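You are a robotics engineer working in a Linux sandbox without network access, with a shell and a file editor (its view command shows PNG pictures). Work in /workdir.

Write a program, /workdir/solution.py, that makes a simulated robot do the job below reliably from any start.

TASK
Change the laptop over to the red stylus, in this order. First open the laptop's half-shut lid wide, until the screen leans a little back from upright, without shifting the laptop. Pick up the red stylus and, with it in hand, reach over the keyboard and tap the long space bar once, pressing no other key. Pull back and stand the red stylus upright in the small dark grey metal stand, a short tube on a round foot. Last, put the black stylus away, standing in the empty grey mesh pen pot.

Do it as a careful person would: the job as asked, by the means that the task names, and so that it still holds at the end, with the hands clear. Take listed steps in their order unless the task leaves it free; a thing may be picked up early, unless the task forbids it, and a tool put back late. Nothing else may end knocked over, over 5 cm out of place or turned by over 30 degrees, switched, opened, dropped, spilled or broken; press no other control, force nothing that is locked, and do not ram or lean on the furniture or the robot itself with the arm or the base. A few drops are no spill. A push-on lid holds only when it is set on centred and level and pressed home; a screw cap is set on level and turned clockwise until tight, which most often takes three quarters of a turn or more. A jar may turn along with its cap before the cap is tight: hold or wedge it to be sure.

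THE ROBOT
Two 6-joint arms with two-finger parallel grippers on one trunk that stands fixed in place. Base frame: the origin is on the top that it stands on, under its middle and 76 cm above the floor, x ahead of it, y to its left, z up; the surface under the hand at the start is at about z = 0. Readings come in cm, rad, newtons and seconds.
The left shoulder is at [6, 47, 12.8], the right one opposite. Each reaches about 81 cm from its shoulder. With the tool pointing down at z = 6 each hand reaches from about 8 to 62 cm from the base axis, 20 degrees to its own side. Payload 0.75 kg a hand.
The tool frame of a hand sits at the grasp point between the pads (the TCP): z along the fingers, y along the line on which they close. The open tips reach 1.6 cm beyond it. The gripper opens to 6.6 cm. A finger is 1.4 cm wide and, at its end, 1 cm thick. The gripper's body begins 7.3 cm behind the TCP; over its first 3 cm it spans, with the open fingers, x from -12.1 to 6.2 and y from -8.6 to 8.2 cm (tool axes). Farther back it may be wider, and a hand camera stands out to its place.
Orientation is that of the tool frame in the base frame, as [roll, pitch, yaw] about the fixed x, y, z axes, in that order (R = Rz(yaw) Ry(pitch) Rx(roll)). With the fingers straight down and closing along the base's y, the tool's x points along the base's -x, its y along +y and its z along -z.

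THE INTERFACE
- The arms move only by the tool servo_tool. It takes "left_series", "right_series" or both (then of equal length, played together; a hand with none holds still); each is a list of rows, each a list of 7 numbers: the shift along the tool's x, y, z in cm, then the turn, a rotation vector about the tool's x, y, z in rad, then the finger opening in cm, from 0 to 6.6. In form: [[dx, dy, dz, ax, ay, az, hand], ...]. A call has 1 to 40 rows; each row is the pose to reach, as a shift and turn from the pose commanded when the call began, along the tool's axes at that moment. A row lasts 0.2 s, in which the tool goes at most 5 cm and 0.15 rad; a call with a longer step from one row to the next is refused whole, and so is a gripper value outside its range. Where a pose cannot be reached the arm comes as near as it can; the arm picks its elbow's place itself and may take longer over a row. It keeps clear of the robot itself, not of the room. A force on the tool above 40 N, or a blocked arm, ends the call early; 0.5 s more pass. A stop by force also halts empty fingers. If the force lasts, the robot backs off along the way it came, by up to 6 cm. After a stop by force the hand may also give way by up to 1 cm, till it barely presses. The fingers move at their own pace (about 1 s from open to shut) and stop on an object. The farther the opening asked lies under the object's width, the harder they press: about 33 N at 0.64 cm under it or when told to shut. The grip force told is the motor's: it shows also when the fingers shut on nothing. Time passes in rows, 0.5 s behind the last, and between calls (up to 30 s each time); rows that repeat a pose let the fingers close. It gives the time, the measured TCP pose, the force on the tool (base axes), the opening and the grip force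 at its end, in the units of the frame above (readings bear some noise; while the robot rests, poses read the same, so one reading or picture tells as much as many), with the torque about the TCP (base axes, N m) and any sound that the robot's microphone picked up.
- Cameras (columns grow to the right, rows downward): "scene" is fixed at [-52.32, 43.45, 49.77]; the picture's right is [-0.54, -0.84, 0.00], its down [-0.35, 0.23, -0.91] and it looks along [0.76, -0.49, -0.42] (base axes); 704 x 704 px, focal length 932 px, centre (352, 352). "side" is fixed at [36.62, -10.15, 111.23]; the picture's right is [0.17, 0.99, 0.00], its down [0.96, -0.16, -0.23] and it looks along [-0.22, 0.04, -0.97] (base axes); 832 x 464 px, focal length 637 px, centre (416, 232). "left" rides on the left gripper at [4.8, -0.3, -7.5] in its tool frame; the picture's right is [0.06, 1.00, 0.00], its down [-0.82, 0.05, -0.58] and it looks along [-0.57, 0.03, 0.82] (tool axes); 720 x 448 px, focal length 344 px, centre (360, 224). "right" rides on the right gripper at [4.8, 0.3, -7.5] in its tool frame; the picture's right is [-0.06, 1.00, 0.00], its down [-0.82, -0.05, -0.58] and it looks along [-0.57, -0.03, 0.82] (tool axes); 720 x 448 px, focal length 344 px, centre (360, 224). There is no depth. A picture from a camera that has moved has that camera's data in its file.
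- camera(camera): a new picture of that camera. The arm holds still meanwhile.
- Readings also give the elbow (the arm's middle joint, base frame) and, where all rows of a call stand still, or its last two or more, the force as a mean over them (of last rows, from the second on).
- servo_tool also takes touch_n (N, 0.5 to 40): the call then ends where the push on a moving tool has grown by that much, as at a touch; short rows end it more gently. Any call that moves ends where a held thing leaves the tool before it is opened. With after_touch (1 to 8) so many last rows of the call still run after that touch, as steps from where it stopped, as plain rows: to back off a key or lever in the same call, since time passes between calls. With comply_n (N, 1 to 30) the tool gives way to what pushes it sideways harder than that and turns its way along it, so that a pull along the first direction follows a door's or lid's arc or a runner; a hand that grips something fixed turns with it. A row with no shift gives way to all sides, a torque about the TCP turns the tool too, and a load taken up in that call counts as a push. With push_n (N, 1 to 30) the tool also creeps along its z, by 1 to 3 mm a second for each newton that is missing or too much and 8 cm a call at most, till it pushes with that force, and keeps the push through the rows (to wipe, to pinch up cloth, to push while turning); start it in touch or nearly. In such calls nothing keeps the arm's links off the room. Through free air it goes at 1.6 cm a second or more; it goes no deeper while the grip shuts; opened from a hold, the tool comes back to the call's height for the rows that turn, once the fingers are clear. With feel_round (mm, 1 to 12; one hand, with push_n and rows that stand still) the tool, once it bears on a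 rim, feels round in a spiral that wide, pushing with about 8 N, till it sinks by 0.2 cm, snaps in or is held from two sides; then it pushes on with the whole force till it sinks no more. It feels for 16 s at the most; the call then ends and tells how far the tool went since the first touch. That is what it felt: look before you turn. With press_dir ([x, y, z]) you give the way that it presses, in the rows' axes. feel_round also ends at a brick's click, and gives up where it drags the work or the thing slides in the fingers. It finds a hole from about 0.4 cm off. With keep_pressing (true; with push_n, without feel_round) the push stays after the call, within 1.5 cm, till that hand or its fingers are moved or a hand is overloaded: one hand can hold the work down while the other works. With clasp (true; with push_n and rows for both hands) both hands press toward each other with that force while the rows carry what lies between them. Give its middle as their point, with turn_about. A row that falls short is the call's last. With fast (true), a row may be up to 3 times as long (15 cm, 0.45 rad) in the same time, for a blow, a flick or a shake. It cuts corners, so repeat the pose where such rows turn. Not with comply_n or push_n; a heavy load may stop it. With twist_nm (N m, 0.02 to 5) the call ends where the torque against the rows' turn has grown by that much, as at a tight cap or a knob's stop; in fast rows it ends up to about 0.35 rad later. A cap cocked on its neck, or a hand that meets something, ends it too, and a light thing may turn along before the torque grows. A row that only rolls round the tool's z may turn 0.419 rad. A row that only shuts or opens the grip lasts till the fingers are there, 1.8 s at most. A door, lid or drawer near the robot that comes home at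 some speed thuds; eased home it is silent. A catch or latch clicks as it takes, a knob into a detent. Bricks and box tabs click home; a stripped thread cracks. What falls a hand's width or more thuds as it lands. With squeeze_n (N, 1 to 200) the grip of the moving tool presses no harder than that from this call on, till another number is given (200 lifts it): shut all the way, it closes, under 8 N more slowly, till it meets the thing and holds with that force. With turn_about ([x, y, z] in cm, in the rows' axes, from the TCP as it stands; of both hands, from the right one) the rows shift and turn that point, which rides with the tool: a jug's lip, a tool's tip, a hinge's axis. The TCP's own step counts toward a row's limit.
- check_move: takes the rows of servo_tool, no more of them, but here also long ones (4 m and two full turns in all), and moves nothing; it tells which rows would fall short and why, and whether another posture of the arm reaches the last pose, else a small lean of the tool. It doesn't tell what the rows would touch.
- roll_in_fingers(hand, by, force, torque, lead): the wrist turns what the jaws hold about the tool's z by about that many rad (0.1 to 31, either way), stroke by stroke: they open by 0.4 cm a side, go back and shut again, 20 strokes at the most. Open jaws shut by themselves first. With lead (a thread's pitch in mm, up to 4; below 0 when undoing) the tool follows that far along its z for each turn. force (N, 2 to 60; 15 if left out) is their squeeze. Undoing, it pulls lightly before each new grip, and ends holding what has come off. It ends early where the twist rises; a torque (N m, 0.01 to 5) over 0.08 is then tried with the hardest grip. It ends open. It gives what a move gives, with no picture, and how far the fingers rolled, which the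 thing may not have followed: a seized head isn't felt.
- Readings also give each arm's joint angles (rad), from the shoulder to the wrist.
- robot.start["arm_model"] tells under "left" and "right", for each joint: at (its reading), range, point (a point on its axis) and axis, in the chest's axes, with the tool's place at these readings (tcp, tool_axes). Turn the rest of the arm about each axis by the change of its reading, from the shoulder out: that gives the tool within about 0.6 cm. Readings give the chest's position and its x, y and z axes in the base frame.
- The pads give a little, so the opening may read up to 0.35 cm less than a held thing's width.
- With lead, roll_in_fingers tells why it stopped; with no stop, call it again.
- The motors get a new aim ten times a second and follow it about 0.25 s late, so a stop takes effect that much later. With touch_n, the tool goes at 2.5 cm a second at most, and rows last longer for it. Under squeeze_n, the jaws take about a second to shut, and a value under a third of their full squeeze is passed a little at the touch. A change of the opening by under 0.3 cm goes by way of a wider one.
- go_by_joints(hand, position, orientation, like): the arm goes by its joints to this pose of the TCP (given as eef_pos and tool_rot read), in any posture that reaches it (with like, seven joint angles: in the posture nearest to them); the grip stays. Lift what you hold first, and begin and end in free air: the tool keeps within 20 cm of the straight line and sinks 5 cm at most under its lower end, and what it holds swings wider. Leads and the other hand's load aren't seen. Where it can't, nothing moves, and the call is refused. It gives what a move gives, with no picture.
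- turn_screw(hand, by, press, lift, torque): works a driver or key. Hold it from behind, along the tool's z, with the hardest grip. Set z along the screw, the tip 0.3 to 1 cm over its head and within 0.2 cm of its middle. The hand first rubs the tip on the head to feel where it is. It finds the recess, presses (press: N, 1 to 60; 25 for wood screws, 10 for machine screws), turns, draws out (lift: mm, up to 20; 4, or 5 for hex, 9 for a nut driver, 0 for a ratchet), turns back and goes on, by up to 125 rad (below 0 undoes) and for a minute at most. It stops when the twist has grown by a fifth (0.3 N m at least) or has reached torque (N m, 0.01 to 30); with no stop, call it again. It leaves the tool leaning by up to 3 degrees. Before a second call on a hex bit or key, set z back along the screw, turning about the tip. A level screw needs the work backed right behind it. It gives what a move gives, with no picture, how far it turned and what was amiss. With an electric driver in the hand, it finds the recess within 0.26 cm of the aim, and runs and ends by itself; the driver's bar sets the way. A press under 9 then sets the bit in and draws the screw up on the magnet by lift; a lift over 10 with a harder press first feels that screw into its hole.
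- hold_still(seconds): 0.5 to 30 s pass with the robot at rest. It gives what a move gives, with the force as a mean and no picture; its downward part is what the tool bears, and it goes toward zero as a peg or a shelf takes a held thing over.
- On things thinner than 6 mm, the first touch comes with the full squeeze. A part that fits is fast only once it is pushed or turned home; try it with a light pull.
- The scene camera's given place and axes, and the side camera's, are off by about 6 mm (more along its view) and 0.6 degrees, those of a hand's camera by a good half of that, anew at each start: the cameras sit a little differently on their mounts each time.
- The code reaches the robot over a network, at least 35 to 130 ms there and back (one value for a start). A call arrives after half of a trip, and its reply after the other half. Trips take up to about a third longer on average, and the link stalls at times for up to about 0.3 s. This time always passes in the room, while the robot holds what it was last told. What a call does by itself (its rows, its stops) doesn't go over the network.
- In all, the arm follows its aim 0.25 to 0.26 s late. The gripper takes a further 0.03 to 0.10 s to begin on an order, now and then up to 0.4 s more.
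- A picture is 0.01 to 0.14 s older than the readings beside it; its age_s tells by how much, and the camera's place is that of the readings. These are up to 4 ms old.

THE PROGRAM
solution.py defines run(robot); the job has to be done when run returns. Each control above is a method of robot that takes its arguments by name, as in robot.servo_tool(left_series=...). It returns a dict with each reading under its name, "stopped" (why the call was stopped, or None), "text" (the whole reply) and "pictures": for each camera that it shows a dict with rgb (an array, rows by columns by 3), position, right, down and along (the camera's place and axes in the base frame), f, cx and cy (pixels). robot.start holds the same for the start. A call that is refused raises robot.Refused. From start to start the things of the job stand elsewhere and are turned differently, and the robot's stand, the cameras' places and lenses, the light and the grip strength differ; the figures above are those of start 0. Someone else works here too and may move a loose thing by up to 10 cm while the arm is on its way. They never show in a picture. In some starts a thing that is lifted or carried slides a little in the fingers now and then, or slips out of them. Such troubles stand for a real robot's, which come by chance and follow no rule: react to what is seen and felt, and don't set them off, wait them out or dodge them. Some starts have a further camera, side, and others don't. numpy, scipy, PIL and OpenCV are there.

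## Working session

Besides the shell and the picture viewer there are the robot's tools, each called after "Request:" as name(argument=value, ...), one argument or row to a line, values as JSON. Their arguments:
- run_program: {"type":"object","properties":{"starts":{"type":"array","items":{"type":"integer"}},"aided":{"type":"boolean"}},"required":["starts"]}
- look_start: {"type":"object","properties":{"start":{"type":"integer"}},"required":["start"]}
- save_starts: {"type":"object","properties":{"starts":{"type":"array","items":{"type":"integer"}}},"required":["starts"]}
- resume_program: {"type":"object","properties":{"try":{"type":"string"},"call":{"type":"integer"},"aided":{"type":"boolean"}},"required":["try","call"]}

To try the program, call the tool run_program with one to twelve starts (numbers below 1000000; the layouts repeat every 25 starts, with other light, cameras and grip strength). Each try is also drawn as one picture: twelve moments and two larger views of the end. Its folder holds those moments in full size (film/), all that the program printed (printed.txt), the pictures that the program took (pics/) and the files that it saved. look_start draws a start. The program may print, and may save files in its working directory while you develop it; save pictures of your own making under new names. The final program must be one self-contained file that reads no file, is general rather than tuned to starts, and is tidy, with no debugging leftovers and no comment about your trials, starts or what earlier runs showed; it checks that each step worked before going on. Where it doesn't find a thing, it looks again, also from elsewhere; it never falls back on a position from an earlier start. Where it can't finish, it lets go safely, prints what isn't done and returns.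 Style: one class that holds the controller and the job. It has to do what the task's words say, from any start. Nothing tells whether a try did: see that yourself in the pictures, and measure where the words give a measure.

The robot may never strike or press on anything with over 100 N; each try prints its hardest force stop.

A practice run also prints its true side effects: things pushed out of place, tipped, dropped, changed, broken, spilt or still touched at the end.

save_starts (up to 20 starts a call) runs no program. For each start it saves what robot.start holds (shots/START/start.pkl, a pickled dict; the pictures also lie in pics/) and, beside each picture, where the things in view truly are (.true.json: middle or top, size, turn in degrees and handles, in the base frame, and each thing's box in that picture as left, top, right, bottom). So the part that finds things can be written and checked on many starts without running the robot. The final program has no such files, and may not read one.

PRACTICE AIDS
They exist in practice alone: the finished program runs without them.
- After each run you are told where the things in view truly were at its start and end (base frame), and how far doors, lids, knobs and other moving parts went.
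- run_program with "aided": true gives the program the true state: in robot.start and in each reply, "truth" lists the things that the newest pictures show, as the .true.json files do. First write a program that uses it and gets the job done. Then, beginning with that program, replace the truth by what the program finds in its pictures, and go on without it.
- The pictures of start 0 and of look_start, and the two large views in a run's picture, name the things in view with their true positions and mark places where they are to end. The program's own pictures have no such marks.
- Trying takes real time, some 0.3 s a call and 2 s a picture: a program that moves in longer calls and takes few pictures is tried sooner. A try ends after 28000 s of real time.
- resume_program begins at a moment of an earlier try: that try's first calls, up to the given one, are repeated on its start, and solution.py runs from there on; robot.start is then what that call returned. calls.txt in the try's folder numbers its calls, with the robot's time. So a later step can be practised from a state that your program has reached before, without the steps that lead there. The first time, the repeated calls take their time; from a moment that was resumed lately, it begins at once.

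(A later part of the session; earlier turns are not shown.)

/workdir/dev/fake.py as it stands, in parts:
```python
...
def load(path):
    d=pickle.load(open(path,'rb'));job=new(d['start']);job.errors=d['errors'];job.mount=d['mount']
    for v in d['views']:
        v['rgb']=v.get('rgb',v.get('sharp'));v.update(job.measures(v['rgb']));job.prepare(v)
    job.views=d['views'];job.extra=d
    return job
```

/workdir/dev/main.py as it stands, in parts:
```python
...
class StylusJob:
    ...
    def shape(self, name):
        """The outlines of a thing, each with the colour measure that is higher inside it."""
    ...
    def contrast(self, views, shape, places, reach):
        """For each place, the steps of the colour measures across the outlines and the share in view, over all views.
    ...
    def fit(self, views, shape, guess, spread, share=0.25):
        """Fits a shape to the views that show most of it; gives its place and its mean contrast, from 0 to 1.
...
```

View /tmp/a.png

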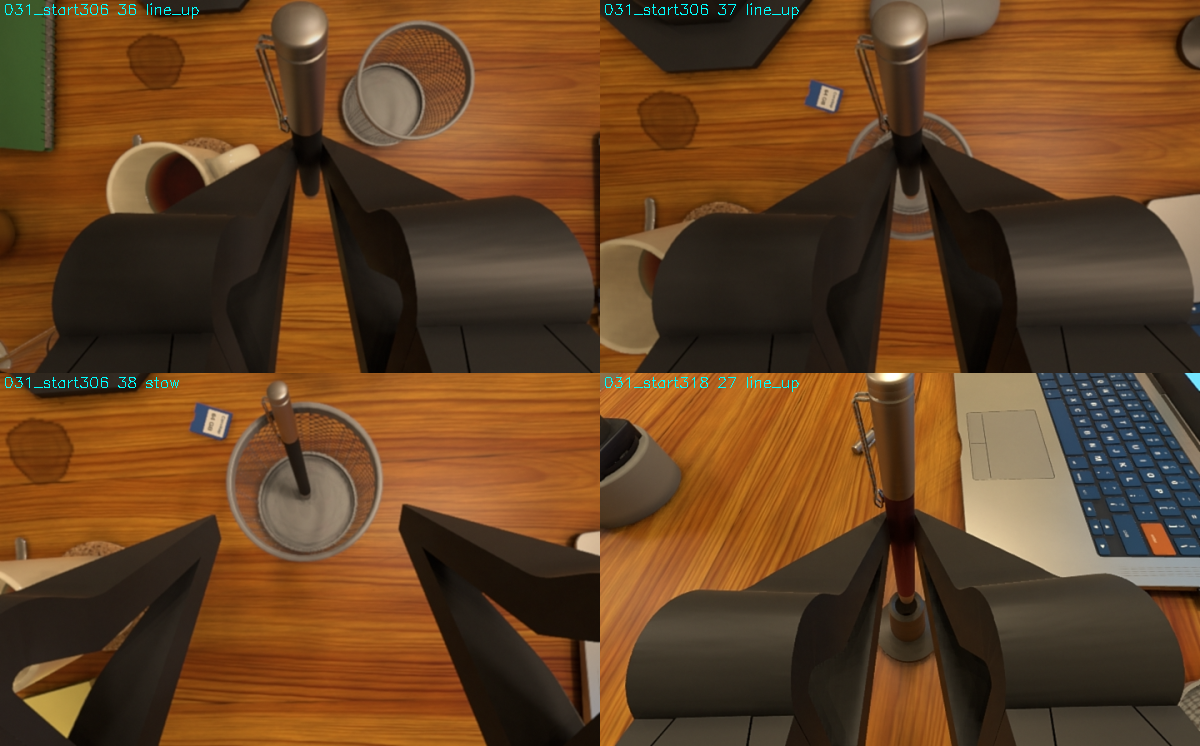

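```bash
cd /workdir; grep -E 'approach|pick|lay |stow|find' runs/031_start306/log.txt | grep -v '#' | cut -c1-120 | sed -n '6,60p'; cd dev; cat > s5.py <<'E'
from fake import *
job=load('../runs/%s/steps.pkl'%sys.argv[1]);job.lid=1.8;V=job.views
p0=V[19]['place']['pot']
for i,v in enumerate(V):
    sh=job.shape('pot');c=job.contrast([v],sh,p0[None],.2)[1][0]
    if c>.08:
        p,q=job.fit([v],sh,p0,[.3,.3],share=.05)
        if q>.5: print(v['tag'],v['hand'],p,'%.2f %.2f'%(q,c))
E
python3 s5.py 031_start306
```

```text
 119    approach . -> push_lid 1.00/1.00 left
 148    pick red .
 156     approach . -> pick 8.73/8.73 right tip [-5.3  0.   4.6] dir [-0.87  0.    0.5 ]
 157     find red v21 [23.93  2.22  1.42] -> True [23.92  2.3  81.38] [0.77, 0.77]
 161     find red v22 [23.92  2.3   1.42] -> True [23.93  2.24 81.53] [0.75, 0.69]
 172    approach . -> line_up 1.00/1.00 right 82
 173    find laptop v24 [40.16  9.81  0.09] -> True [40.02 10.    5.37] [0.78]
 178    find laptop v25 [40.02 10.    0.09] -> True [40.   10.42  5.26] [0.67]
 183  stow red stand_ways
 186    approach . -> line_up 0.82/0.82 right 174
 187    find stand v26 [16.33 -2.03] -> True [16.18 -1.89] [0.63, 0.63]
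 194    find stand v27 [16.18 -1.89] -> True [16.33 -2.04] [0.37, 0.37]
 211  stow black pot_ways
 211    pick black .
 219     approach . -> pick 1.00/1.00 left tip [-5.3  0.   4.6] dir [-0.87  0.    0.5 ]
 220     find black v29 [ 7.69 18.34  3.43] -> True [  7.72  18.28 196.8 ] [0.59, 0.59]
 224     find black v30 [ 7.72 18.28  3.43] -> True [  7.62  18.23 196.67] [0.48, 0.48]
 230    lay left .
 243     approach . -> lay 5.44/5.44 left [14.   20.    1.05]
 251    pick black .
 261     approach . -> pick 3.74/3.74 right tip [-4.68  0.    5.62] dir [-0.77  0.    0.64]
 262     find black v33 [14.07 19.97  1.05] -> True [14.29 20.07 60.06] [0.73, 0.73]
 266     find black v34 [14.29 20.07  1.05] -> True [14.28 20.08 60.  ] [0.74, 0.74]
 276    approach . -> line_up -0.17/-0.17 right 22
 278    find pot v36 [ 26.3  -28.06] -> True [ 26.45 -28.63] [0.68, 0.67]
 283    find pot v37 [ 26.45 -28.63] -> True [ 26.46 -28.56] [0.89, 0.48]
3 sweep left [ 26.24 -28.19] 0.67 0.25
8 sweep left [ 26.29 -28.09] 0.90 0.15
9 sweep right [ 26.32 -27.99] 0.76 0.60
10 sweep right [ 26.29 -28.07] 0.93 0.59
13 sweep right [ 26.23 -28.03] 0.75 0.59
14 sweep right [ 26.33 -28.05] 0.81 0.25
15 sweep right [ 26.26 -28.02] 0.74 0.54
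16 sweep right [ 26.36 -28.03] 0.97 0.43
36 line_up right [ 26.45 -28.63] 0.68 0.87
37 line_up right [ 26.45 -28.55] 0.85 0.31
38 stow right [ 26.47 -28.67] 0.86 1.00
```

```bash
cd /workdir && ls && wc -l src/*.py && cat build.sh
```

```text
build.sh
dev
pics
runs
shots
solution.py
src
start0
  185 src/00_head.py
  282 src/10_kin.py
  175 src/20_cal.py
  350 src/30_things.py
  336 src/40_job.py
 1328 total
#!/bin/bash
cd /workdir; cat src/*.py > dev/main.py; cat dev/main.py $@ > solution.py; python3 -c "import ast;ast.parse(open('solution.py').read())"
```

```bash
cd /workdir && cat src/00_head.py src/10_kin.py src/20_cal.py
```

```text
"""Change the laptop over to the red stylus.

The arms' readings are off by some degrees, so the program first calibrates both arms and their
hand cameras on the grain of the table. All things are then found in hand pictures by fitting
their shapes, and looked at again just before they are touched. Lengths are in cm, angles in rad.
"""
import itertools
from functools import partial

import cv2
import numpy as np
from scipy import ndimage
from scipy.spatial.transform import Rotation

HANDS = ("left", "right")
OTHER = {"left": "right", "right": "left"}
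X, Y, Z = np.eye(3)
# How often in a row a step may fail before the job is given up.
MOST_MISHAPS = 7

# The arm: upper arm (with its offset), forearm, wrist to TCP, and the posture to wait in.
ELBOW = np.array([5.955, 0.0, 30.0])
FOREARM, HAND = 30.0, 20.0
PARKED = np.array([0.0, -0.335, 1.585, 0.0, 1.9, 0.0])
# Where each joint rests against its aim after its angle has grown and after it has shrunk; more per cm of reach.
SLACK = np.array([[-2.5, -10, 0, -4, -4, -4], [3, 5, 15, 3, 4, 3]]) / 1000
SLACK_PER_REACH = np.array([[0, 0.33, 0, 0, 0, 0], [0, 0.85, 0, 0, 0, 0]]) / 1000
WIDE, AJAR, LOOSE = 6.6, 3.2, 2.0
HEADINGS = np.radians(np.arange(0, 360, 10))

# The things. A stylus from its tip: end of the cone, start of the clip, start of the cap, length; its radius.
CONE, CLIP, CAP, STYLUS, BARREL = 1.45, 7.95, 8.7, 12.2, 0.46
STAND_FOOT, STAND_TUBE, STAND_HOLE, STAND_HEIGHT, STAND_FLOOR = 2.4, 1.0, 0.65, 5.0, 0.8
POT_RADIUS, POT_HEIGHT, POT_FLOOR = 4.0, 9.8, 0.4
# The laptop in its own frame: origin under the middle of its base, x toward the hinge.
DECK = np.array([11.4, 16.25, 1.0])
HINGE, LID, LID_FACE = np.array([11.05, 0.0, 0.9]), 22.5, 0.15
KEYBOARD, SPACE_BAR = np.array([[-1.3, -13.85], [9.75, 13.85]]), np.array([-0.33, 2.33, 1.15])
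# The contrast along its outline from which a thing counts as found.
CLEAR_ENOUGH = {"laptop": 0.15, "lid": 0.05, "held": 0.15, "stowed": 0.28,
                "red": 0.3, "black": 0.3, "stand": 0.25, "pot": 0.48}
# The colour measure that marks each stylus's barrel.
COLOUR = {"red": "red", "black": "shade"}
HOLDER = {"red": "stand", "black": "pot"}
WORDS = {"laptop": "laptop", "red": "red stylus", "black": "black stylus", "stand": "stand", "pot": "pen pot"}
# The angle to which the lid is pushed, and from which it counts as wide open.
OPEN, OPEN_ENOUGH = np.radians([104, 100])
# Ways to take a lying stylus: the fingers' tilt (degrees), how far behind its tip, and whether it points backward.
GRASPS = ([(tilt, 6.8, False) for tilt in (30, 35, 25, 40, 20, 5, -15)] + [(tilt, 6.8, True) for tilt in (20, 0, -25)]
          + [(35, 11.4, False), (50, 11.4, False), (-30, 11.4, True)])

# The gripper in its tool frame. Balls are (x, y, z, radius); a finger's y counts from its pad.
FINGER_END = np.array([[0.82, 0.0, 1.6], [-0.19, 0.0, 1.6]])
PAD = np.array([0.5, 0.0, 1.3])
# About where the hand's camera sits, and a line of its sight that passes the fingers and a held stylus.
CAMERA, SIGHT = np.array([4.8, 0.0, -7.5]), np.array([-0.35, 0.36, 1.0])
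FINGER_HULL = np.array([[0.82, 0, 1.6], [-0.19, 0, 1.6], [0.82, 0.2, 1.6], [-0.19, 0.2, 1.6], [2.5, 0.35, -5],
                        [-3.8, 1.1, -5], [2.45, 3.3, -5], [1.8, 1.8, -2.5], [2.0, 0.4, -6.3], [0, 4.5, -6.3]])
FINGER_BALLS = np.array([[0.3, 0.2, 1.1, 0.55], [0.25, 0.3, 0.2, 0.85], [0.6, 0.5, -1.2, 0.9], [-0.4, 0.5, -1.2, 0.9],
                         [1.0, 0.8, -3.0, 1.1], [-0.9, 0.8, -3.0, 1.1], [1.8, 1.2, -5.2, 1.4], [-1.7, 1.2, -5.2, 1.4]])
BODY_BALLS = np.array([[x, y, -9.0, 2.1] for x in (-1.5, 1.3) for y in np.linspace(-6.8, 6.8, 7)]
                      + [[x, y, z, 2.2] for x, z in ((-9.9, -10.6), (-10.3, -12.0), (-7.6, -11.8)) for y in (-1.2, 1.2)]
                      + [[-4.5, 0, -12.0, 2.0], [3.5, 0, -8.4, 0.9], [5.1, 0, -8.3, 1.3],
                         [-0.5, 0, -13.0, 3.6], [0, 0, -16.5, 4.0], [0, 0, -20.0, 4.0]])

# The robot's fixed parts as upright or leaning rods: (one end, other end, radius).
POLE = [((0, 0, 0), (0, 0, 3.0), 5.8), ((0, 0, 3.0), (-1.0, 0, 8.0), 4.5), ((-1.0, 0, 8.0), (-22.0, 0, 55.0), 2.4)]
ARM_FOOT = [(11.0, 1.5), (7.0, 8.5), (5.0, 17.0)]

# The part of the table that is searched (x and y ranges), and how tall other things on it may be.
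AREA = np.array([[-8.0, 68.0], [-60.0, 56.0]])
CLUTTER_HEIGHT = 16

# Survey poses of the left hand, mirrored for the right: TCP, heading and tilt (degrees).
SURVEY = [((24, 27, 31), 0, -14), ((18, 28, 24), 40, -15), ((30, 20, 28), -40, 20), ((24, 8, 26), -70, 5),
          ((24, 24, 33), -90, -15), ((38, 24, 28), -130, -15), ((24, 20, 30), -165, -10),
          ((22, 15, 23), -165, -55), ((27, 2, 23), 100, -55)]


def turn(axis, angle):
    """Rotation matrices about a unit axis; the angle may be an array."""
    k = np.cross(np.eye(3), axis)
    angle = np.asarray(angle, float)[..., None, None]
    return np.eye(3) + np.sin(angle) * k + (1 - np.cos(angle)) * (k @ k)


def frame(rot=np.eye(3), pos=(0, 0, 0)):
    """4 x 4 poses from rotations and positions."""
    rot, pos = np.asarray(rot, float), np.asarray(pos, float)
    pose = np.zeros(np.broadcast_shapes(rot.shape[:-2], pos.shape[:-1]) + (4, 4))
    pose[..., :3, :3], pose[..., :3, 3], pose[..., 3, 3] = rot, pos, 1
    return pose


def carry(pose, points):
    """Points (n, 3) taken out of the frame of each pose."""
    return points @ np.swapaxes(pose[..., :3, :3], -1, -2) + pose[..., None, :3, 3]


def shifted(pose, shift):
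    return frame(pose[..., :3, :3], pose[..., :3, 3] + shift)


def tool_pose(pos, heading, tilt):
    """Fingers down, then swung by tilt toward the heading, to which the tool's -x side points."""
    return frame(turn(Z, heading) @ turn(Y, np.pi - tilt), pos)


def lying(place, height=0.0):
    """Poses on the table from x, y and, if there is one, a heading."""
    place = np.asarray(place, float)
    heading = place[..., 2] if place.shape[-1] > 2 else 0.0
    return frame(turn(Z, heading), place[..., :1] * X + place[..., 1:2] * Y + height * Z)


def lid_pose(laptop, angle):
    """Frame of the lid: origin on the hinge, x up along the screen, z out of the lid's back."""
    return lying(laptop) @ frame(turn(Y, angle) @ turn(Z, np.pi), HINGE)


def stylus_pose(tip, heading, dip):
    """Frame of a stylus: origin at its tip, x the way it points, which is dip below the heading."""
    return frame(turn(Z, heading) @ turn(Y, dip), tip)


def lying_stylus(place):
    return lying(place, BARREL) @ frame(pos=STYLUS / 2 * X)


def grasp(tilt, behind, backward):
    """Pose in the tool of a lying stylus that is taken with the fingertips on the table."""
    rot = turn(Z, np.pi * backward) @ turn(Y, np.pi - np.radians(tilt))
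    lowest = (FINGER_END @ rot.T).min(0)
    return np.linalg.inv(frame(rot, [-behind - lowest[0], 0, -BARREL - lowest[2]]))


def choices(*values):
    """All combinations of the values, one array for each."""
    return np.array(list(itertools.product(*values)), float).T


def unit(v):
    return v / np.maximum(np.linalg.norm(v, axis=-1, keepdims=True), 1e-9)


def rod_distance(points, a, b):
    a, b = np.asarray(a, float), np.asarray(b, float)
    along = np.clip((points - a) @ (b - a) / ((b - a) @ (b - a)), 0, 1)
    return np.linalg.norm(points - a - along[..., None] * (b - a), axis=-1)


def box_distance(points, pose, low, high):
    local = (points - pose[:3, 3]) @ pose[:3, :3]
    out = np.maximum(low - local, local - high)
    return np.linalg.norm(np.maximum(out, 0), axis=-1) + np.minimum(out.max(-1), 0)


def can_distance(points, middle, radius, height):
    out = np.stack([np.linalg.norm(points[..., :2] - middle[:2], axis=-1) - radius, points[..., 2] - height], -1)
    return np.linalg.norm(np.maximum(out, 0), axis=-1) + np.minimum(out.max(-1), 0)


class StylusJob:
    """The controller of both arms and the job. A step that can't be done raises RuntimeError."""

    def __init__(self, robot):
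        self.robot = robot
        self.random = np.random.default_rng(0)
        model = robot.start["arm_model"]
        chest = np.array(robot.start["chest position"])
        self.shoulder = {h: chest + model[h]["point"][1] for h in HANDS}
        self.sense = {h: np.sign(model[h]["axis"][0][2]) for h in HANDS}
        self.limits = {h: np.delete(model[h]["range"], 2, 0).T for h in HANDS}
        # Per arm: 6 joint offsets, tilt (2) and shift (3) of its foot, turn (3) and shift (3) of its camera.
        self.errors = {h: np.zeros(17) for h in HANDS}
        self.more_slack = {h: np.zeros((2, 6)) for h in HANDS}
        self.mount, self.views, self.matches = {}, [], []
        self.opening = {h: WIDE for h in HANDS}
        self.held = {h: None for h in HANDS}
        self.width, self.joints, self.heard = {}, {}, ""
        self.note(robot.start)
        self.aim = dict(self.joints)
        self.place, self.stowed, self.clutter = {}, set(), None
        self.lid = self.carried = self.missing = self.way_out = None
        self.tapped, self.mishaps = False, 0

    # ------------------------------------------------------------------ kinematics

    def foot(self, hand, errors):
        return frame(turn(X, errors[6]) @ turn(Y, errors[7]), self.shoulder[hand] + errors[8:11])

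    def chain(self, hand, q, errors=None):
        """Elbow, wrist and tool pose at joint readings q: truly, or as read if errors are zero."""
        errors = self.errors[hand] if errors is None else errors
        q, sense, foot = np.moveaxis(q + errors[:6], -1, 0), self.sense[hand], self.foot(hand, errors)
        rot = foot[:3, :3] @ turn(Z, sense * q[0]) @ turn(Y, q[1])
        elbow = foot[:3, 3] + rot @ ELBOW
        rot = rot @ turn(Y, q[2]) @ turn(Z, sense * q[3])
        wrist = elbow + FOREARM * rot[..., 2]
        rot = rot @ turn(Y, q[4]) @ turn(Z, sense * q[5])
        return elbow, wrist, frame(rot, wrist + HAND * rot[..., 2])

    def tool(self, hand):
        return self.chain(hand, self.joints[hand])[2]

    def read_pose(self, hand, q):
        return self.chain(hand, q, np.zeros(17))[2]

    def solve_arm(self, hand, poses, errors=None):
        """Joint readings for tool poses, with the elbow up and the wrist bent down; NaN where out of reach."""
        errors = self.errors[hand] if errors is None else errors
        local = np.linalg.inv(self.foot(hand, errors)) @ poses
        wrist = local[..., :3, 3] - HAND * local[..., :3, 2]
        upper, lean = np.linalg.norm(ELBOW), np.arctan2(ELBOW[0], ELBOW[2])
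        cosine = ((wrist ** 2).sum(-1) - upper ** 2 - FOREARM ** 2) / (2 * upper * FOREARM)
        bend = np.arccos(np.where(abs(cosine) < 1, cosine, np.nan))
        waist = np.arctan2(wrist[..., 1], wrist[..., 0])
        lift = (np.arctan2(np.hypot(wrist[..., 0], wrist[..., 1]), wrist[..., 2])
                - np.arctan2(FOREARM * np.sin(bend), upper + FOREARM * np.cos(bend)))
        rest = turn(Y, -lift - bend) @ turn(Z, -waist) @ local[..., :3, :3]
        sense = self.sense[hand]
        return np.stack([sense * waist, lift - lean, bend + lean, sense * np.arctan2(rest[..., 1, 2], rest[..., 0, 2]),
                         np.arccos(np.clip(rest[..., 2, 2], -1, 1)),
                         sense * np.arctan2(rest[..., 2, 1], -rest[..., 2, 0])], -1) - errors[:6]

    def refined(self, hand, q, pose):
        """Joint readings made less noisy by the tool pose that was read with them."""
        better = self.solve_arm(hand, pose, np.zeros(17))
        return better if abs(better - q).max() < 0.05 else q

    def joint_room(self, hand, q):
        """How far the joints stay from their ends, and elbow and wrist from being stretched out."""
        low, high = self.limits[hand]
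        rooms = [np.minimum(q - low, high - q).min(-1), (q[..., 2] - 0.45) / 2, q[..., 4] - 0.15]
        return np.nan_to_num(np.min(rooms, 0), nan=-1.0)

    # ------------------------------------------------------------------ clearance

    def balls(self, hand, q, opening, held):
        """Balls that cover the arm at postures q: centres (..., n, 3), radii and the name of each one's part."""
        elbow, wrist, tool = self.chain(hand, q)
        fingers = np.vstack([(FINGER_BALLS + [0, opening / 2, 0, 0]) * [1, side, 1, 1] for side in (1, -1)])
        parts = {"body": BODY_BALLS, "finger": fingers}
        if held is not None:
            parts["load"] = np.c_[carry(held, np.outer(np.linspace(0.4, STYLUS - 0.4, 12), -X)), np.full(12, 0.5)]
        local = np.vstack(list(parts.values()))
        steps = np.linspace(0, 1, 7)[:, None]
        fore = elbow[..., None, :] + steps[:-1] * (wrist - elbow)[..., None, :]
        upper = self.shoulder[hand] + steps[2:-1] * (elbow - self.shoulder[hand])[..., None, :]
        names = [name for name, part in parts.items() for _ in part] + ["fore"] * 6 + ["upper"] * 4
        radii = np.r_[local[:, 3], 5.5, 4.0, 3.2, 3.2, 4.0, 4.0, 3.5, 3.5, 3.5, 4.5]
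        return np.concatenate([carry(tool, local[:, :3]), fore, upper], -2), radii, np.array(names)

    def clearance(self, hand, q, opening, held, touching=(), alone=False):
        """Least gap between the arm and all else at postures q. Fingers and load may meet what is in touching."""
        centres, radii, part = self.balls(hand, q, opening, held)
        gaps = {"table": centres[..., 2], **self.thing_distances(centres)}
        working = np.isin(part, ("finger", "load"))
        gap = np.min([np.where(working & (name in touching), np.inf, g) for name, g in gaps.items()], 0)
        gap = np.where(part == "upper", gap, np.minimum(gap, self.fixed_distance(centres)))
        gap = (gap - radii).min(-1)
        head = (part == "body") & (np.arange(len(part)) < len(BODY_BALLS) - 3) | working
        pairs = [(head, centres[..., -10:, :], radii[-10:] - 0.5)]
        if not alone:
            others, sizes, _ = self.balls(OTHER[hand], self.joints[OTHER[hand]], WIDE, None)
            pairs.append((np.ones(len(part), bool), others, sizes + 1.0))
        for mine, others, sizes in pairs:
            apart = np.linalg.norm(centres[..., mine, None, :] - others[..., None, :, :], axis=-1)
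            gap = np.minimum(gap, (apart - radii[mine, None] - sizes).min((-1, -2)))
        return gap

    def rate(self, hand, paths, opening, held=None, touching=(), margin=0.4):
        """For paths of tool poses (n, k, 4, 4): how safely the arm can follow each, from 0 to 1; -inf where it can't.

        Fingers and load may meet what is in touching. The last pose leads back out into free air.
        """
        q = self.solve_arm(hand, paths)
        steady = abs(np.diff(q, axis=-2)).max((-1, -2)) < 0.7
        rating = np.where(steady, np.minimum((self.joint_room(hand, q).min(-1) - 0.05) / 0.2, 1), -1.0)
        able = rating > 0
        if able.any():
            gap = self.clearance(hand, q[able, :-1], opening, held, touching, alone=True).min(-1)
            rating[able] = np.minimum(rating[able], (gap - margin) / 1.6)
        return np.where(rating > 0, np.sqrt(abs(rating)), -np.inf)
< truncated lines 285-382 >
...move."""
        steps = np.linalg.inv(self.read_pose(hand, self.aim[hand])) @ self.read_pose(hand, aims)
        turns = Rotation.from_matrix(steps[:, :3, :3]).as_rotvec()
        return {hand + "_series": np.c_[steps[:, :3, 3], turns, np.full(len(aims), self.opening[hand])].tolist()}

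    def verdict(self, hand, postures):
        """What the controller says of going through postures from where the hand is."""
        return self.robot.check_move(**self.rows(hand, postures))["text"]

    def approach(self, plans):
        """Of plans (worth, hand, path, ...), goes to the start of the best that the controller allows and gives it.

        After mishaps chance has a say, so that the next attempt differs.
        """
        worth = np.array([plan[0] for plan in plans]) + self.random.normal(0, 0.1 * self.mishaps, len(plans))
        for index in np.argsort(-worth)[:min(np.isfinite(worth).sum(), 20)]:
            hand, path = plans[index][1:3]
            self.park(OTHER[hand])
            postures = self.solve_arm(hand, path)
            if any("no clear posture" in self.verdict(hand, q[None]) for q in postures[::len(path) // 6 + 1]):
                continue
            if self.travel(hand, postures[0]) and "fall short" not in self.verdict(hand, postures):
                return plans[index]
        return None

    def play(self, hand, aims):
        """Plays joint aims as rows of servo_tool, with more between those that lie too far apart."""
        aims = np.vstack([self.aim[hand], aims])
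        poses = self.read_pose(hand, aims)
        steps = np.linalg.inv(poses[:-1]) @ poses[1:]
        turns = Rotation.from_matrix(steps[:, :3, :3]).magnitude()
        sizes = np.maximum(np.linalg.norm(steps[:, :3, 3], axis=1) / 4, turns / 0.12)
        aims = np.vstack([np.linspace(a, b, int(size) + 2)[1:] for a, b, size in zip(aims, aims[1:], sizes)])
        return all(self.moved(hand, self.robot.servo_tool(**self.rows(hand, block)), block[-1])
                   for block in np.array_split(aims, len(aims) // 40 + 1))

    def glide(self, hand, *poses, step=1.5, free=True):
        """Moves the tool along straight lines through poses, step cm a row, leading each joint by its slack.

        Tells whether it ran to its end. A free move meets nothing, so the slack is learnt from it.
        """
        last, between = self.tool(hand), []
        for pose, length in zip(poses, np.broadcast_to(step, len(poses))):
            swing = Rotation.from_matrix(pose[:3, :3] @ last[:3, :3].T).as_rotvec()
            shift = pose[:3, 3] - last[:3, 3]
            count = int(max(np.linalg.norm(shift) / length, np.linalg.norm(swing) / 0.08)) + 1
            shares = np.arange(1, count + 1)[:, None] / count
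            rots = Rotation.from_rotvec(shares * swing).as_matrix() @ last[:3, :3]
            between.extend(frame(rots, last[:3, 3] + shares * shift))
            last = pose
        path = np.vstack([self.joints[hand], self.solve_arm(hand, np.array(between))])
        if not abs(np.diff(path, axis=0)).max() < 0.6:
            raise RuntimeError(f"the {hand} arm can't reach there")
        lag, way, mark, aims = path[0] - self.aim[hand], np.zeros(6), path[0], []
        for previous, q in zip(path, path[1:]):
            before, moving = way, abs(q - mark) > 0.0015
            way, mark = np.where(moving, np.sign(q - mark), way), np.where(moving, q, mark)
            rising, falling = self.slack(hand, q)
            new = np.where(way > 0, rising, np.where(way < 0, falling, lag))
            if (abs(new - lag) * (way != before)).max() > 0.01:
                aims.append(previous - new)
            lag = new
            aims.append(q - lag)
        done = self.play(hand, np.array(aims))
        if free and done:
            self.learn_slack(hand, way)
        return done

    def miss(self, hand, pose, point=(0, 0, 0)):
        """From where a point of the tool is to where it would be with the tool at pose."""
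        return (pose - self.tool(hand))[:3] @ np.r_[point, 1]

    def settle(self, hand, pose, point, within, free=True):
        """Brings the tool to a pose until a point of it is that near to its place (x, y, z); tells if it nearly is."""
        for _ in range(5 if free else 2):
            if not self.glide(hand, pose, step=0.8, free=free):
                return False
            if (abs(self.miss(hand, pose, point)) < within).all():
                break
        return (abs(self.miss(hand, pose, point)) < np.add(within, 0.2)).all()

    def grip(self, hand, opening):
        """Sets the fingers, with each joint's aim in the middle of its slack, so that the arm presses on nothing."""
        if opening != self.opening[hand]:
            self.opening[hand], q = opening, self.joints[hand]
            self.play(hand, np.tile(q - self.slack(hand, q).mean(0), (3, 1)))

    # ------------------------------------------------------------------ pictures and calibration

    def look(self, hand):
        """A new picture of a hand's camera, with the posture in which it was taken."""
        self.moved(hand, self.robot.hold_still(seconds=0.5), self.aim[hand])
        picture = self.robot.camera(camera=hand)["pictures"][hand]
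        rgb, focal = np.asarray(picture["rgb"], np.uint8), picture["f"]
        view = {"hand": hand, "q": self.joints[hand], "width": self.width[hand], "held": self.held[hand],
                "rgb": rgb, **self.measures(rgb),
                "lens": np.array([[focal, 0, picture["cx"] - 0.5], [0, focal, picture["cy"] - 0.5], [0, 0, 1]]),
                "read": frame(np.array([picture["right"], picture["down"], picture["along"]]).T, picture["position"])}
        if hand in self.mount:
            self.prepare(view)
        return view

    def true_mount(self, hand, errors=None):
        errors = self.errors[hand] if errors is None else errors
        mount = self.mount[hand]
        return frame(Rotation.from_rotvec(errors[11:14]).as_matrix() @ mount[:3, :3], mount[:3, 3] + errors[14:])

    def prepare(self, view, margin=4):
        """Gives a view its true camera pose and the mask of what the fingers and their load leave free."""
        hand = view["hand"]
        view["q"] = self.refined(hand, view["q"], view["read"] @ np.linalg.inv(self.mount[hand]))
        view["tool"] = self.chain(hand, view["q"])[2]
        view["pose"] = view["tool"] @ self.true_mount(hand)
        hulls = [(FINGER_HULL + [0, view["width"] / 2, 0]) * [1, side, 1] for side in (1, -1)]
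        if view["held"] is not None:
            ring = BARREL * turn(X, np.arange(8) * np.pi / 4) @ Y
            hulls.append(carry(view["held"], np.vstack([0.4 * ring, ring - CONE * X, 1.5 * ring - STYLUS * X])))
        free = np.full(view["rgb"].shape[:2], 255, np.uint8)
        for hull in hulls:
            corners = self.project(view, carry(view["tool"], hull)).round().astype(np.int32)
            cv2.fillConvexPoly(free, cv2.convexHull(corners), 0)
        view["free"] = cv2.erode(free, np.ones((2 * margin + 1,) * 2, np.uint8))

    @staticmethod
    def measures(rgb):
        """Images of what sets things off from the wood.

        That is being grey or red, dark even in glare, either grey or dark, in shade, or neutral: grey without any red.
        """
        red, green, blue = np.moveaxis(np.log(cv2.GaussianBlur(rgb.astype(np.float32), (0, 0), 0.8) + 4), -1, 0)
        grey, dark = (blue - green + 1.0) / 0.6, blue - 1.7 * green + 4.0
        images = {"grey": grey, "dark": dark, "either": np.maximum(grey, dark), "shade": (5.2 - green) / 2,
                  "red": (red - green - 0.2) / 0.9, "neutral": np.minimum(grey, (green - red + 0.55) / 0.3),
                  "wood": (blue - red < -0.85) & (blue - green < -0.45) & (green - red < -0.25) & (red > 3.8)}
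        return {name: (255.0 * np.clip(image, 0, 1)).round().astype(np.uint8) for name, image in images.items()}

    @staticmethod
    def project(view, points):
        """Pixels of points; those behind the camera land far outside the picture."""
        local = (points - view["pose"][:3, 3]) @ view["pose"][:3, :3] @ view["lens"].T
        return np.where(local[..., 2:] > 0.5, local[..., :2] / np.maximum(local[..., 2:], 0.5), -1e4)

    @staticmethod
    def sample(image, pixels):
        """An image's values at pixels, from 0 to 1 if it is made of bytes; 0 outside it."""
        flat = pixels.reshape(-1, 2).astype(np.float32)
        rows = np.pad(flat, ((0, -len(flat) % 1024), (0, 0))).reshape(-1, 1024, 2)
        values = cv2.remap(image, rows, None, cv2.INTER_LINEAR).ravel()[:len(flat)].reshape(pixels.shape[:-1])
        return values / np.float32(255) if image.dtype == np.uint8 else values

    @staticmethod
    def table_grid(cell, height=0.0, area=AREA):
        x, y = np.meshgrid(*(np.arange(low, high, cell) for low, high in area), indexing="ij")
        return np.stack([x, y, np.full_like(x, height)], -1)

    def grain(self, view, cell=0.1):
        """Features of the table's grain, found in the picture as it would be from straight above."""
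        grid, camera = self.table_grid(cell), view["pose"][:3, 3]
        pixels = self.project(view, grid)
        wood = cv2.morphologyEx(view["wood"] & view["free"], cv2.MORPH_CLOSE, np.ones((3, 3)))
        usable = (self.sample(wood, pixels) > 0.99) & (np.linalg.norm(grid - camera, axis=-1) < 2.1 * camera[2])
        weight = cv2.erode(usable.astype(np.float32), np.ones((5, 5)))
        grey = self.sample(np.log(view["rgb"][..., :2].sum(-1, dtype=np.float32) + 10), pixels)
        detail = (grey - cv2.blur(grey * weight, (41, 41)) / (cv2.blur(weight, (41, 41)) + 1e-3)) * weight
        image = np.clip(128 + 500 * detail, 0, 255).astype(np.uint8)
        sift = cv2.SIFT_create(2500, contrastThreshold=0.015, edgeThreshold=20)
        points = {p.pt: p for p in sift.detect(image, cv2.erode(weight, np.ones((9, 9))).astype(np.uint8))}
        if len(points) < 30:
            return None
        for point in points.values():
            point.angle = 0
        points, marks = sift.compute(image, list(points.values()))
        spots = np.array([p.pt[::-1] for p in points]) * cell + AREA[:, 0]
        rays = unit((np.c_[spots, np.zeros(len(spots))] - camera) @ view["pose"][:3, :3])
        return spots.astype(np.float32), rays, unit(marks)

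    def add_grain(self, view):
        """Matches the grain in a view with that in the views before it."""
        view["grain"] = self.grain(view)
        if view["grain"] is None:
            return
        spots, rays, marks = view["grain"]
        for index, other in enumerate(self.views):
            spots2, rays2, marks2 = other["grain"]
            alike = (marks @ marks2.T) * (abs(spots[:, None] - spots2) < 9).all(-1)
            rows, best = np.arange(len(spots)), alike.argmax(1)
            first = alike[rows, best]
            alike[rows, best] = 0
            rows = rows[(first > 0.8) & (1 - first < 0.6 * (1 - alike.max(1)))]
            if len(rows) < 20:
                continue
            _, fitting = cv2.findHomography(spots[rows], spots2[best[rows]], cv2.RANSAC, 0.2)
            if fitting is not None and fitting.sum() >= 20:
                rows = self.random.permutation(rows[fitting.ravel() > 0])[:60]
                self.matches.append((np.full(len(rows), len(self.views)), rays[rows],
                                     np.full(len(rows), index), rays2[best[rows]]))
        self.views.append(view)

    def calibrate(self):
        """Finds the errors of both arms with which all matched grain meets on the table; tells what is left, in rad."""
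        first, rays1, second, rays2 = (np.concatenate(column) for column in zip(*self.matches))
        q = np.array([view["q"] for view in self.views])
        owner = np.array([view["hand"] for view in self.views])

        def gaps(values):
            poses = np.zeros((len(q), 4, 4))
            for hand, errors in zip(HANDS, values.reshape(2, -1)):
                poses[owner == hand] = self.chain(hand, q[owner == hand], errors)[2] @ self.true_mount(hand, errors)
            spots, blur = [], 0
            for index, rays in ((first, rays1), (second, rays2)):
                rays = np.einsum("nij,nj->ni", poses[index, :3, :3], rays)
                reach = -poses[index, 2, 3] / rays[:, 2]
                spots.append(poses[index, :2, 3] + reach[:, None] * rays[:, :2])
                blur = blur + (reach / rays[:, 2]) ** 2
            return ((spots[0] - spots[1]) / np.sqrt(blur)[:, None]).ravel()

        prior = np.tile(np.repeat([0.05, 0.004, 0.1, 0.004, 0.4], [6, 2, 3, 3, 3]), 2) ** -2.0
        values = np.concatenate([self.errors[h] for h in HANDS])
        for scale in np.maximum(0.1 * 0.5 ** np.arange(12), 0.002):
            left = gaps(values)
            slope = np.array([gaps(values + 1e-5 * e) - left for e in np.eye(len(values))]) / 1e-5
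            size = np.linalg.norm(left.reshape(-1, 2), axis=1)
            weighted = slope * np.repeat(1 / (1 + (size / scale) ** 2), 2) / 0.004 ** 2
            values = values - np.linalg.solve(weighted @ slope.T + np.diag(prior), weighted @ left + prior * values)
        self.errors = dict(zip(HANDS, values.reshape(2, -1)))
        return np.median(size)

    def sweep(self, hand):
        """Pictures of the table from the survey poses of one hand, which are varied after mishaps."""
        self.park(OTHER[hand])
        if self.held[hand] is None:
            self.grip(hand, WIDE)
        views, mirror = [], np.sign(self.shoulder[hand][1])
        for pos, heading, tilt in SURVEY:
            pos = np.array(pos) * [1, mirror, 1] + self.random.uniform(-4, 4, 3) * [1, 1, 0] * (self.mishaps > 0)
            q = self.solve_arm(hand, tool_pose(pos, np.radians(heading) * mirror, np.radians(tilt)))
            able = self.joint_room(hand, q) > 0.02 and self.clearance(hand, q, WIDE, self.held[hand]) > 2
            if able and self.travel(hand, q):
                views.append(self.look(hand))
        return views

    def survey(self):
        """Looks over the table with both hands and calibrates them; gives the new views."""
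        fresh = []
        for hand in HANDS:
            views = self.sweep(hand)
            if len(views) < 4:
                raise RuntimeError(f"the {hand} arm can't look over the table")
            if hand not in self.mount:
                mounts = np.array([np.linalg.inv(self.read_pose(hand, view["q"])) @ view["read"] for view in views])
                rot = Rotation.from_matrix(mounts[:, :3, :3]).mean().as_matrix()
                self.mount[hand] = frame(rot, mounts[:, :3, 3].mean(0))
            for view in views:
                self.prepare(view, margin=25)
                self.add_grain(view)
            fresh += views
        if len(self.matches) < 25 or self.calibrate() > 0.003:
            raise RuntimeError("the arms could not be calibrated on the table")
        for view in fresh:
            self.prepare(view)
        return fresh
```

```bash
cd /workdir && sed -n 96,200p src/10_kin.py
```

```text
        if able.any():
            gap = self.clearance(hand, q[able, :-1], opening, held, touching, alone=True).min(-1)
            rating[able] = np.minimum(rating[able], (gap - margin) / 1.6)
        return np.where(rating > 0, np.sqrt(abs(rating)), -np.inf)

    # ------------------------------------------------------------------ motion

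    def note(self, reply):
        """Keeps the readings of a reply."""
        self.heard += str(reply.get("heard", ""))
        for hand in HANDS:
            self.width[hand] = reply[hand + "_width"]
            pose = frame(Rotation.from_euler("xyz", reply[hand + "_tool_rot"]).as_matrix(), reply[hand + "_eef_pos"])
            self.joints[hand] = self.refined(hand, np.delete(reply[hand + "_joint angles"], 2), pose)

    def moved(self, hand, reply, aim):
        """Takes in the reply to a move and tells whether it ran to its end. Raises if a stylus was lost on the way."""
        self.note(reply)
        if reply["stopped"] and self.carried:
            self.note(self.robot.hold_still(seconds=0.5))
        done = not reply["stopped"] and "out of reach" not in reply["text"]
        self.aim[hand] = aim if done else self.joints[hand] - self.slack(hand, self.joints[hand]).mean(0)
        for holder in HANDS:
            if self.held[holder] is not None and self.opening[holder] == 0 and self.width[holder] < 0.4:
                self.missing = self.carried
                self.unload(holder)
                raise RuntimeError(f"the {WORDS[self.missing]} slipped out of the fingers")
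        return done

    def unload(self, hand):
        """The held stylus counts as lying on the table under the hand from now on."""
        middle = self.tool(hand) @ self.held[hand] @ frame(pos=-STYLUS / 2 * X)
        self.place[self.carried] = np.r_[middle[:2, 3], np.arctan2(-middle[0, 1], middle[1, 1])]
        self.held[hand] = self.carried = None

    def slack(self, hand, q):
        reach = np.linalg.norm((self.chain(hand, q)[1] - self.shoulder[hand])[:2])
        return SLACK + reach * SLACK_PER_REACH + self.more_slack[hand]

    def learn_slack(self, hand, way):
        """Learns from where the joints have come to rest, each after moving the given way."""
        q = self.joints[hand]
        surprise = np.clip(q - self.aim[hand] - self.slack(hand, q), -0.008, 0.008)
        self.more_slack[hand] += 0.25 * surprise * [way > 0, way < 0]

    def routes(self, hand, goal):
        """Lists of postures between which the arm can go by its joints, clear of everything."""
        start, opening, held = self.joints[hand], self.opening[hand], self.held[hand]
        ends = self.clearance(hand, np.array([start, goal]), opening, held)

        def clear(a, b):
            q = np.linspace(a, b, int(abs(b - a)[:3].max() / 0.03 + abs(b - a)[3:].max() / 0.1) + 2)
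            needed = np.full(len(q), 2.5)
            for end, gap in zip((start, goal), ends):
                needed = np.minimum(needed, gap - 0.3 + 3 * np.maximum(abs(q - end).max(-1) - 0.1, 0))
            return (self.clearance(hand, q, opening, held) > needed).all()

        def raised(q):
            lifted = [self.solve_arm(hand, shifted(self.chain(hand, q)[2], up * Z)) for up in (7, 14)]
            return [q] + [p for p in lifted if self.joint_room(hand, p) > 0.03 and abs(p - q).max() < 1]

        direct = [[start, a, b, goal] for a in raised(start) for b in raised(goal)]
        ways = list(direct)
        for spread in np.linspace(0.15, 0.8, 200):
            _, a, b, _ = direct[self.random.integers(len(direct))]
            via = a + self.random.uniform(0.2, 0.8) * (b - a) + self.random.normal(0, spread * np.repeat([0.7, 1], 3))
            via[1] -= spread / 2
            if self.joint_room(hand, via) > 0.05:
                ways.append([start, a, via, b, goal])
        for way in ways:
            legs = [(a, b) for a, b in zip(way, way[1:]) if a is not b]
            if all(clear(a, b) for a, b in legs):
                yield [q for a, b in legs for q in np.linspace(a, b, int(abs(b - a).max() / 1.3) + 2)[1:]]

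    def travel(self, hand, goal):
        """Goes through free air to a posture; tells whether there was a way."""
        for refusals in range(4):
            route = next(itertools.islice(self.routes(hand, goal), refusals, None), None)
            if route is None:
                break
            try:
                for q in route:
                    change = q - self.joints[hand]
                    aim = q - np.where(change > 0, *self.slack(hand, q))
                    pose = self.read_pose(hand, aim)
                    reply = self.robot.go_by_joints(
                        hand=hand, position=pose[:3, 3].tolist(), like=np.insert(aim, 2, 0).tolist(),
                        orientation=Rotation.from_matrix(pose[:3, :3]).as_euler("xyz").tolist())
                    if not self.moved(hand, reply, aim):
                        raise RuntimeError(f"the {hand} arm was stopped on its way")
                    self.learn_slack(hand, change * (abs(change) > 0.03))
                return True
            except self.robot.Refused:
                continue
        return False

    def park(self, hand):
        if abs(self.joints[hand] - PARKED).max() > 0.1 and not self.travel(hand, PARKED):
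            raise RuntimeError(f"the {hand} arm found no way to make room")

    def rows(self, hand, aims):
        """Joint aims as the argument of servo_tool or check_move."""
        steps = np.linalg.inv(self.read_pose(hand, self.aim[hand])) @ self.read_pose(hand, aims)
        turns = Rotation.from_matrix(steps[:, :3, :3]).as_rotvec()
        return {hand + "_series": np.c_[steps[:, :3, 3], turns, np.full(len(aims), self.opening[hand])].tolist()}
```

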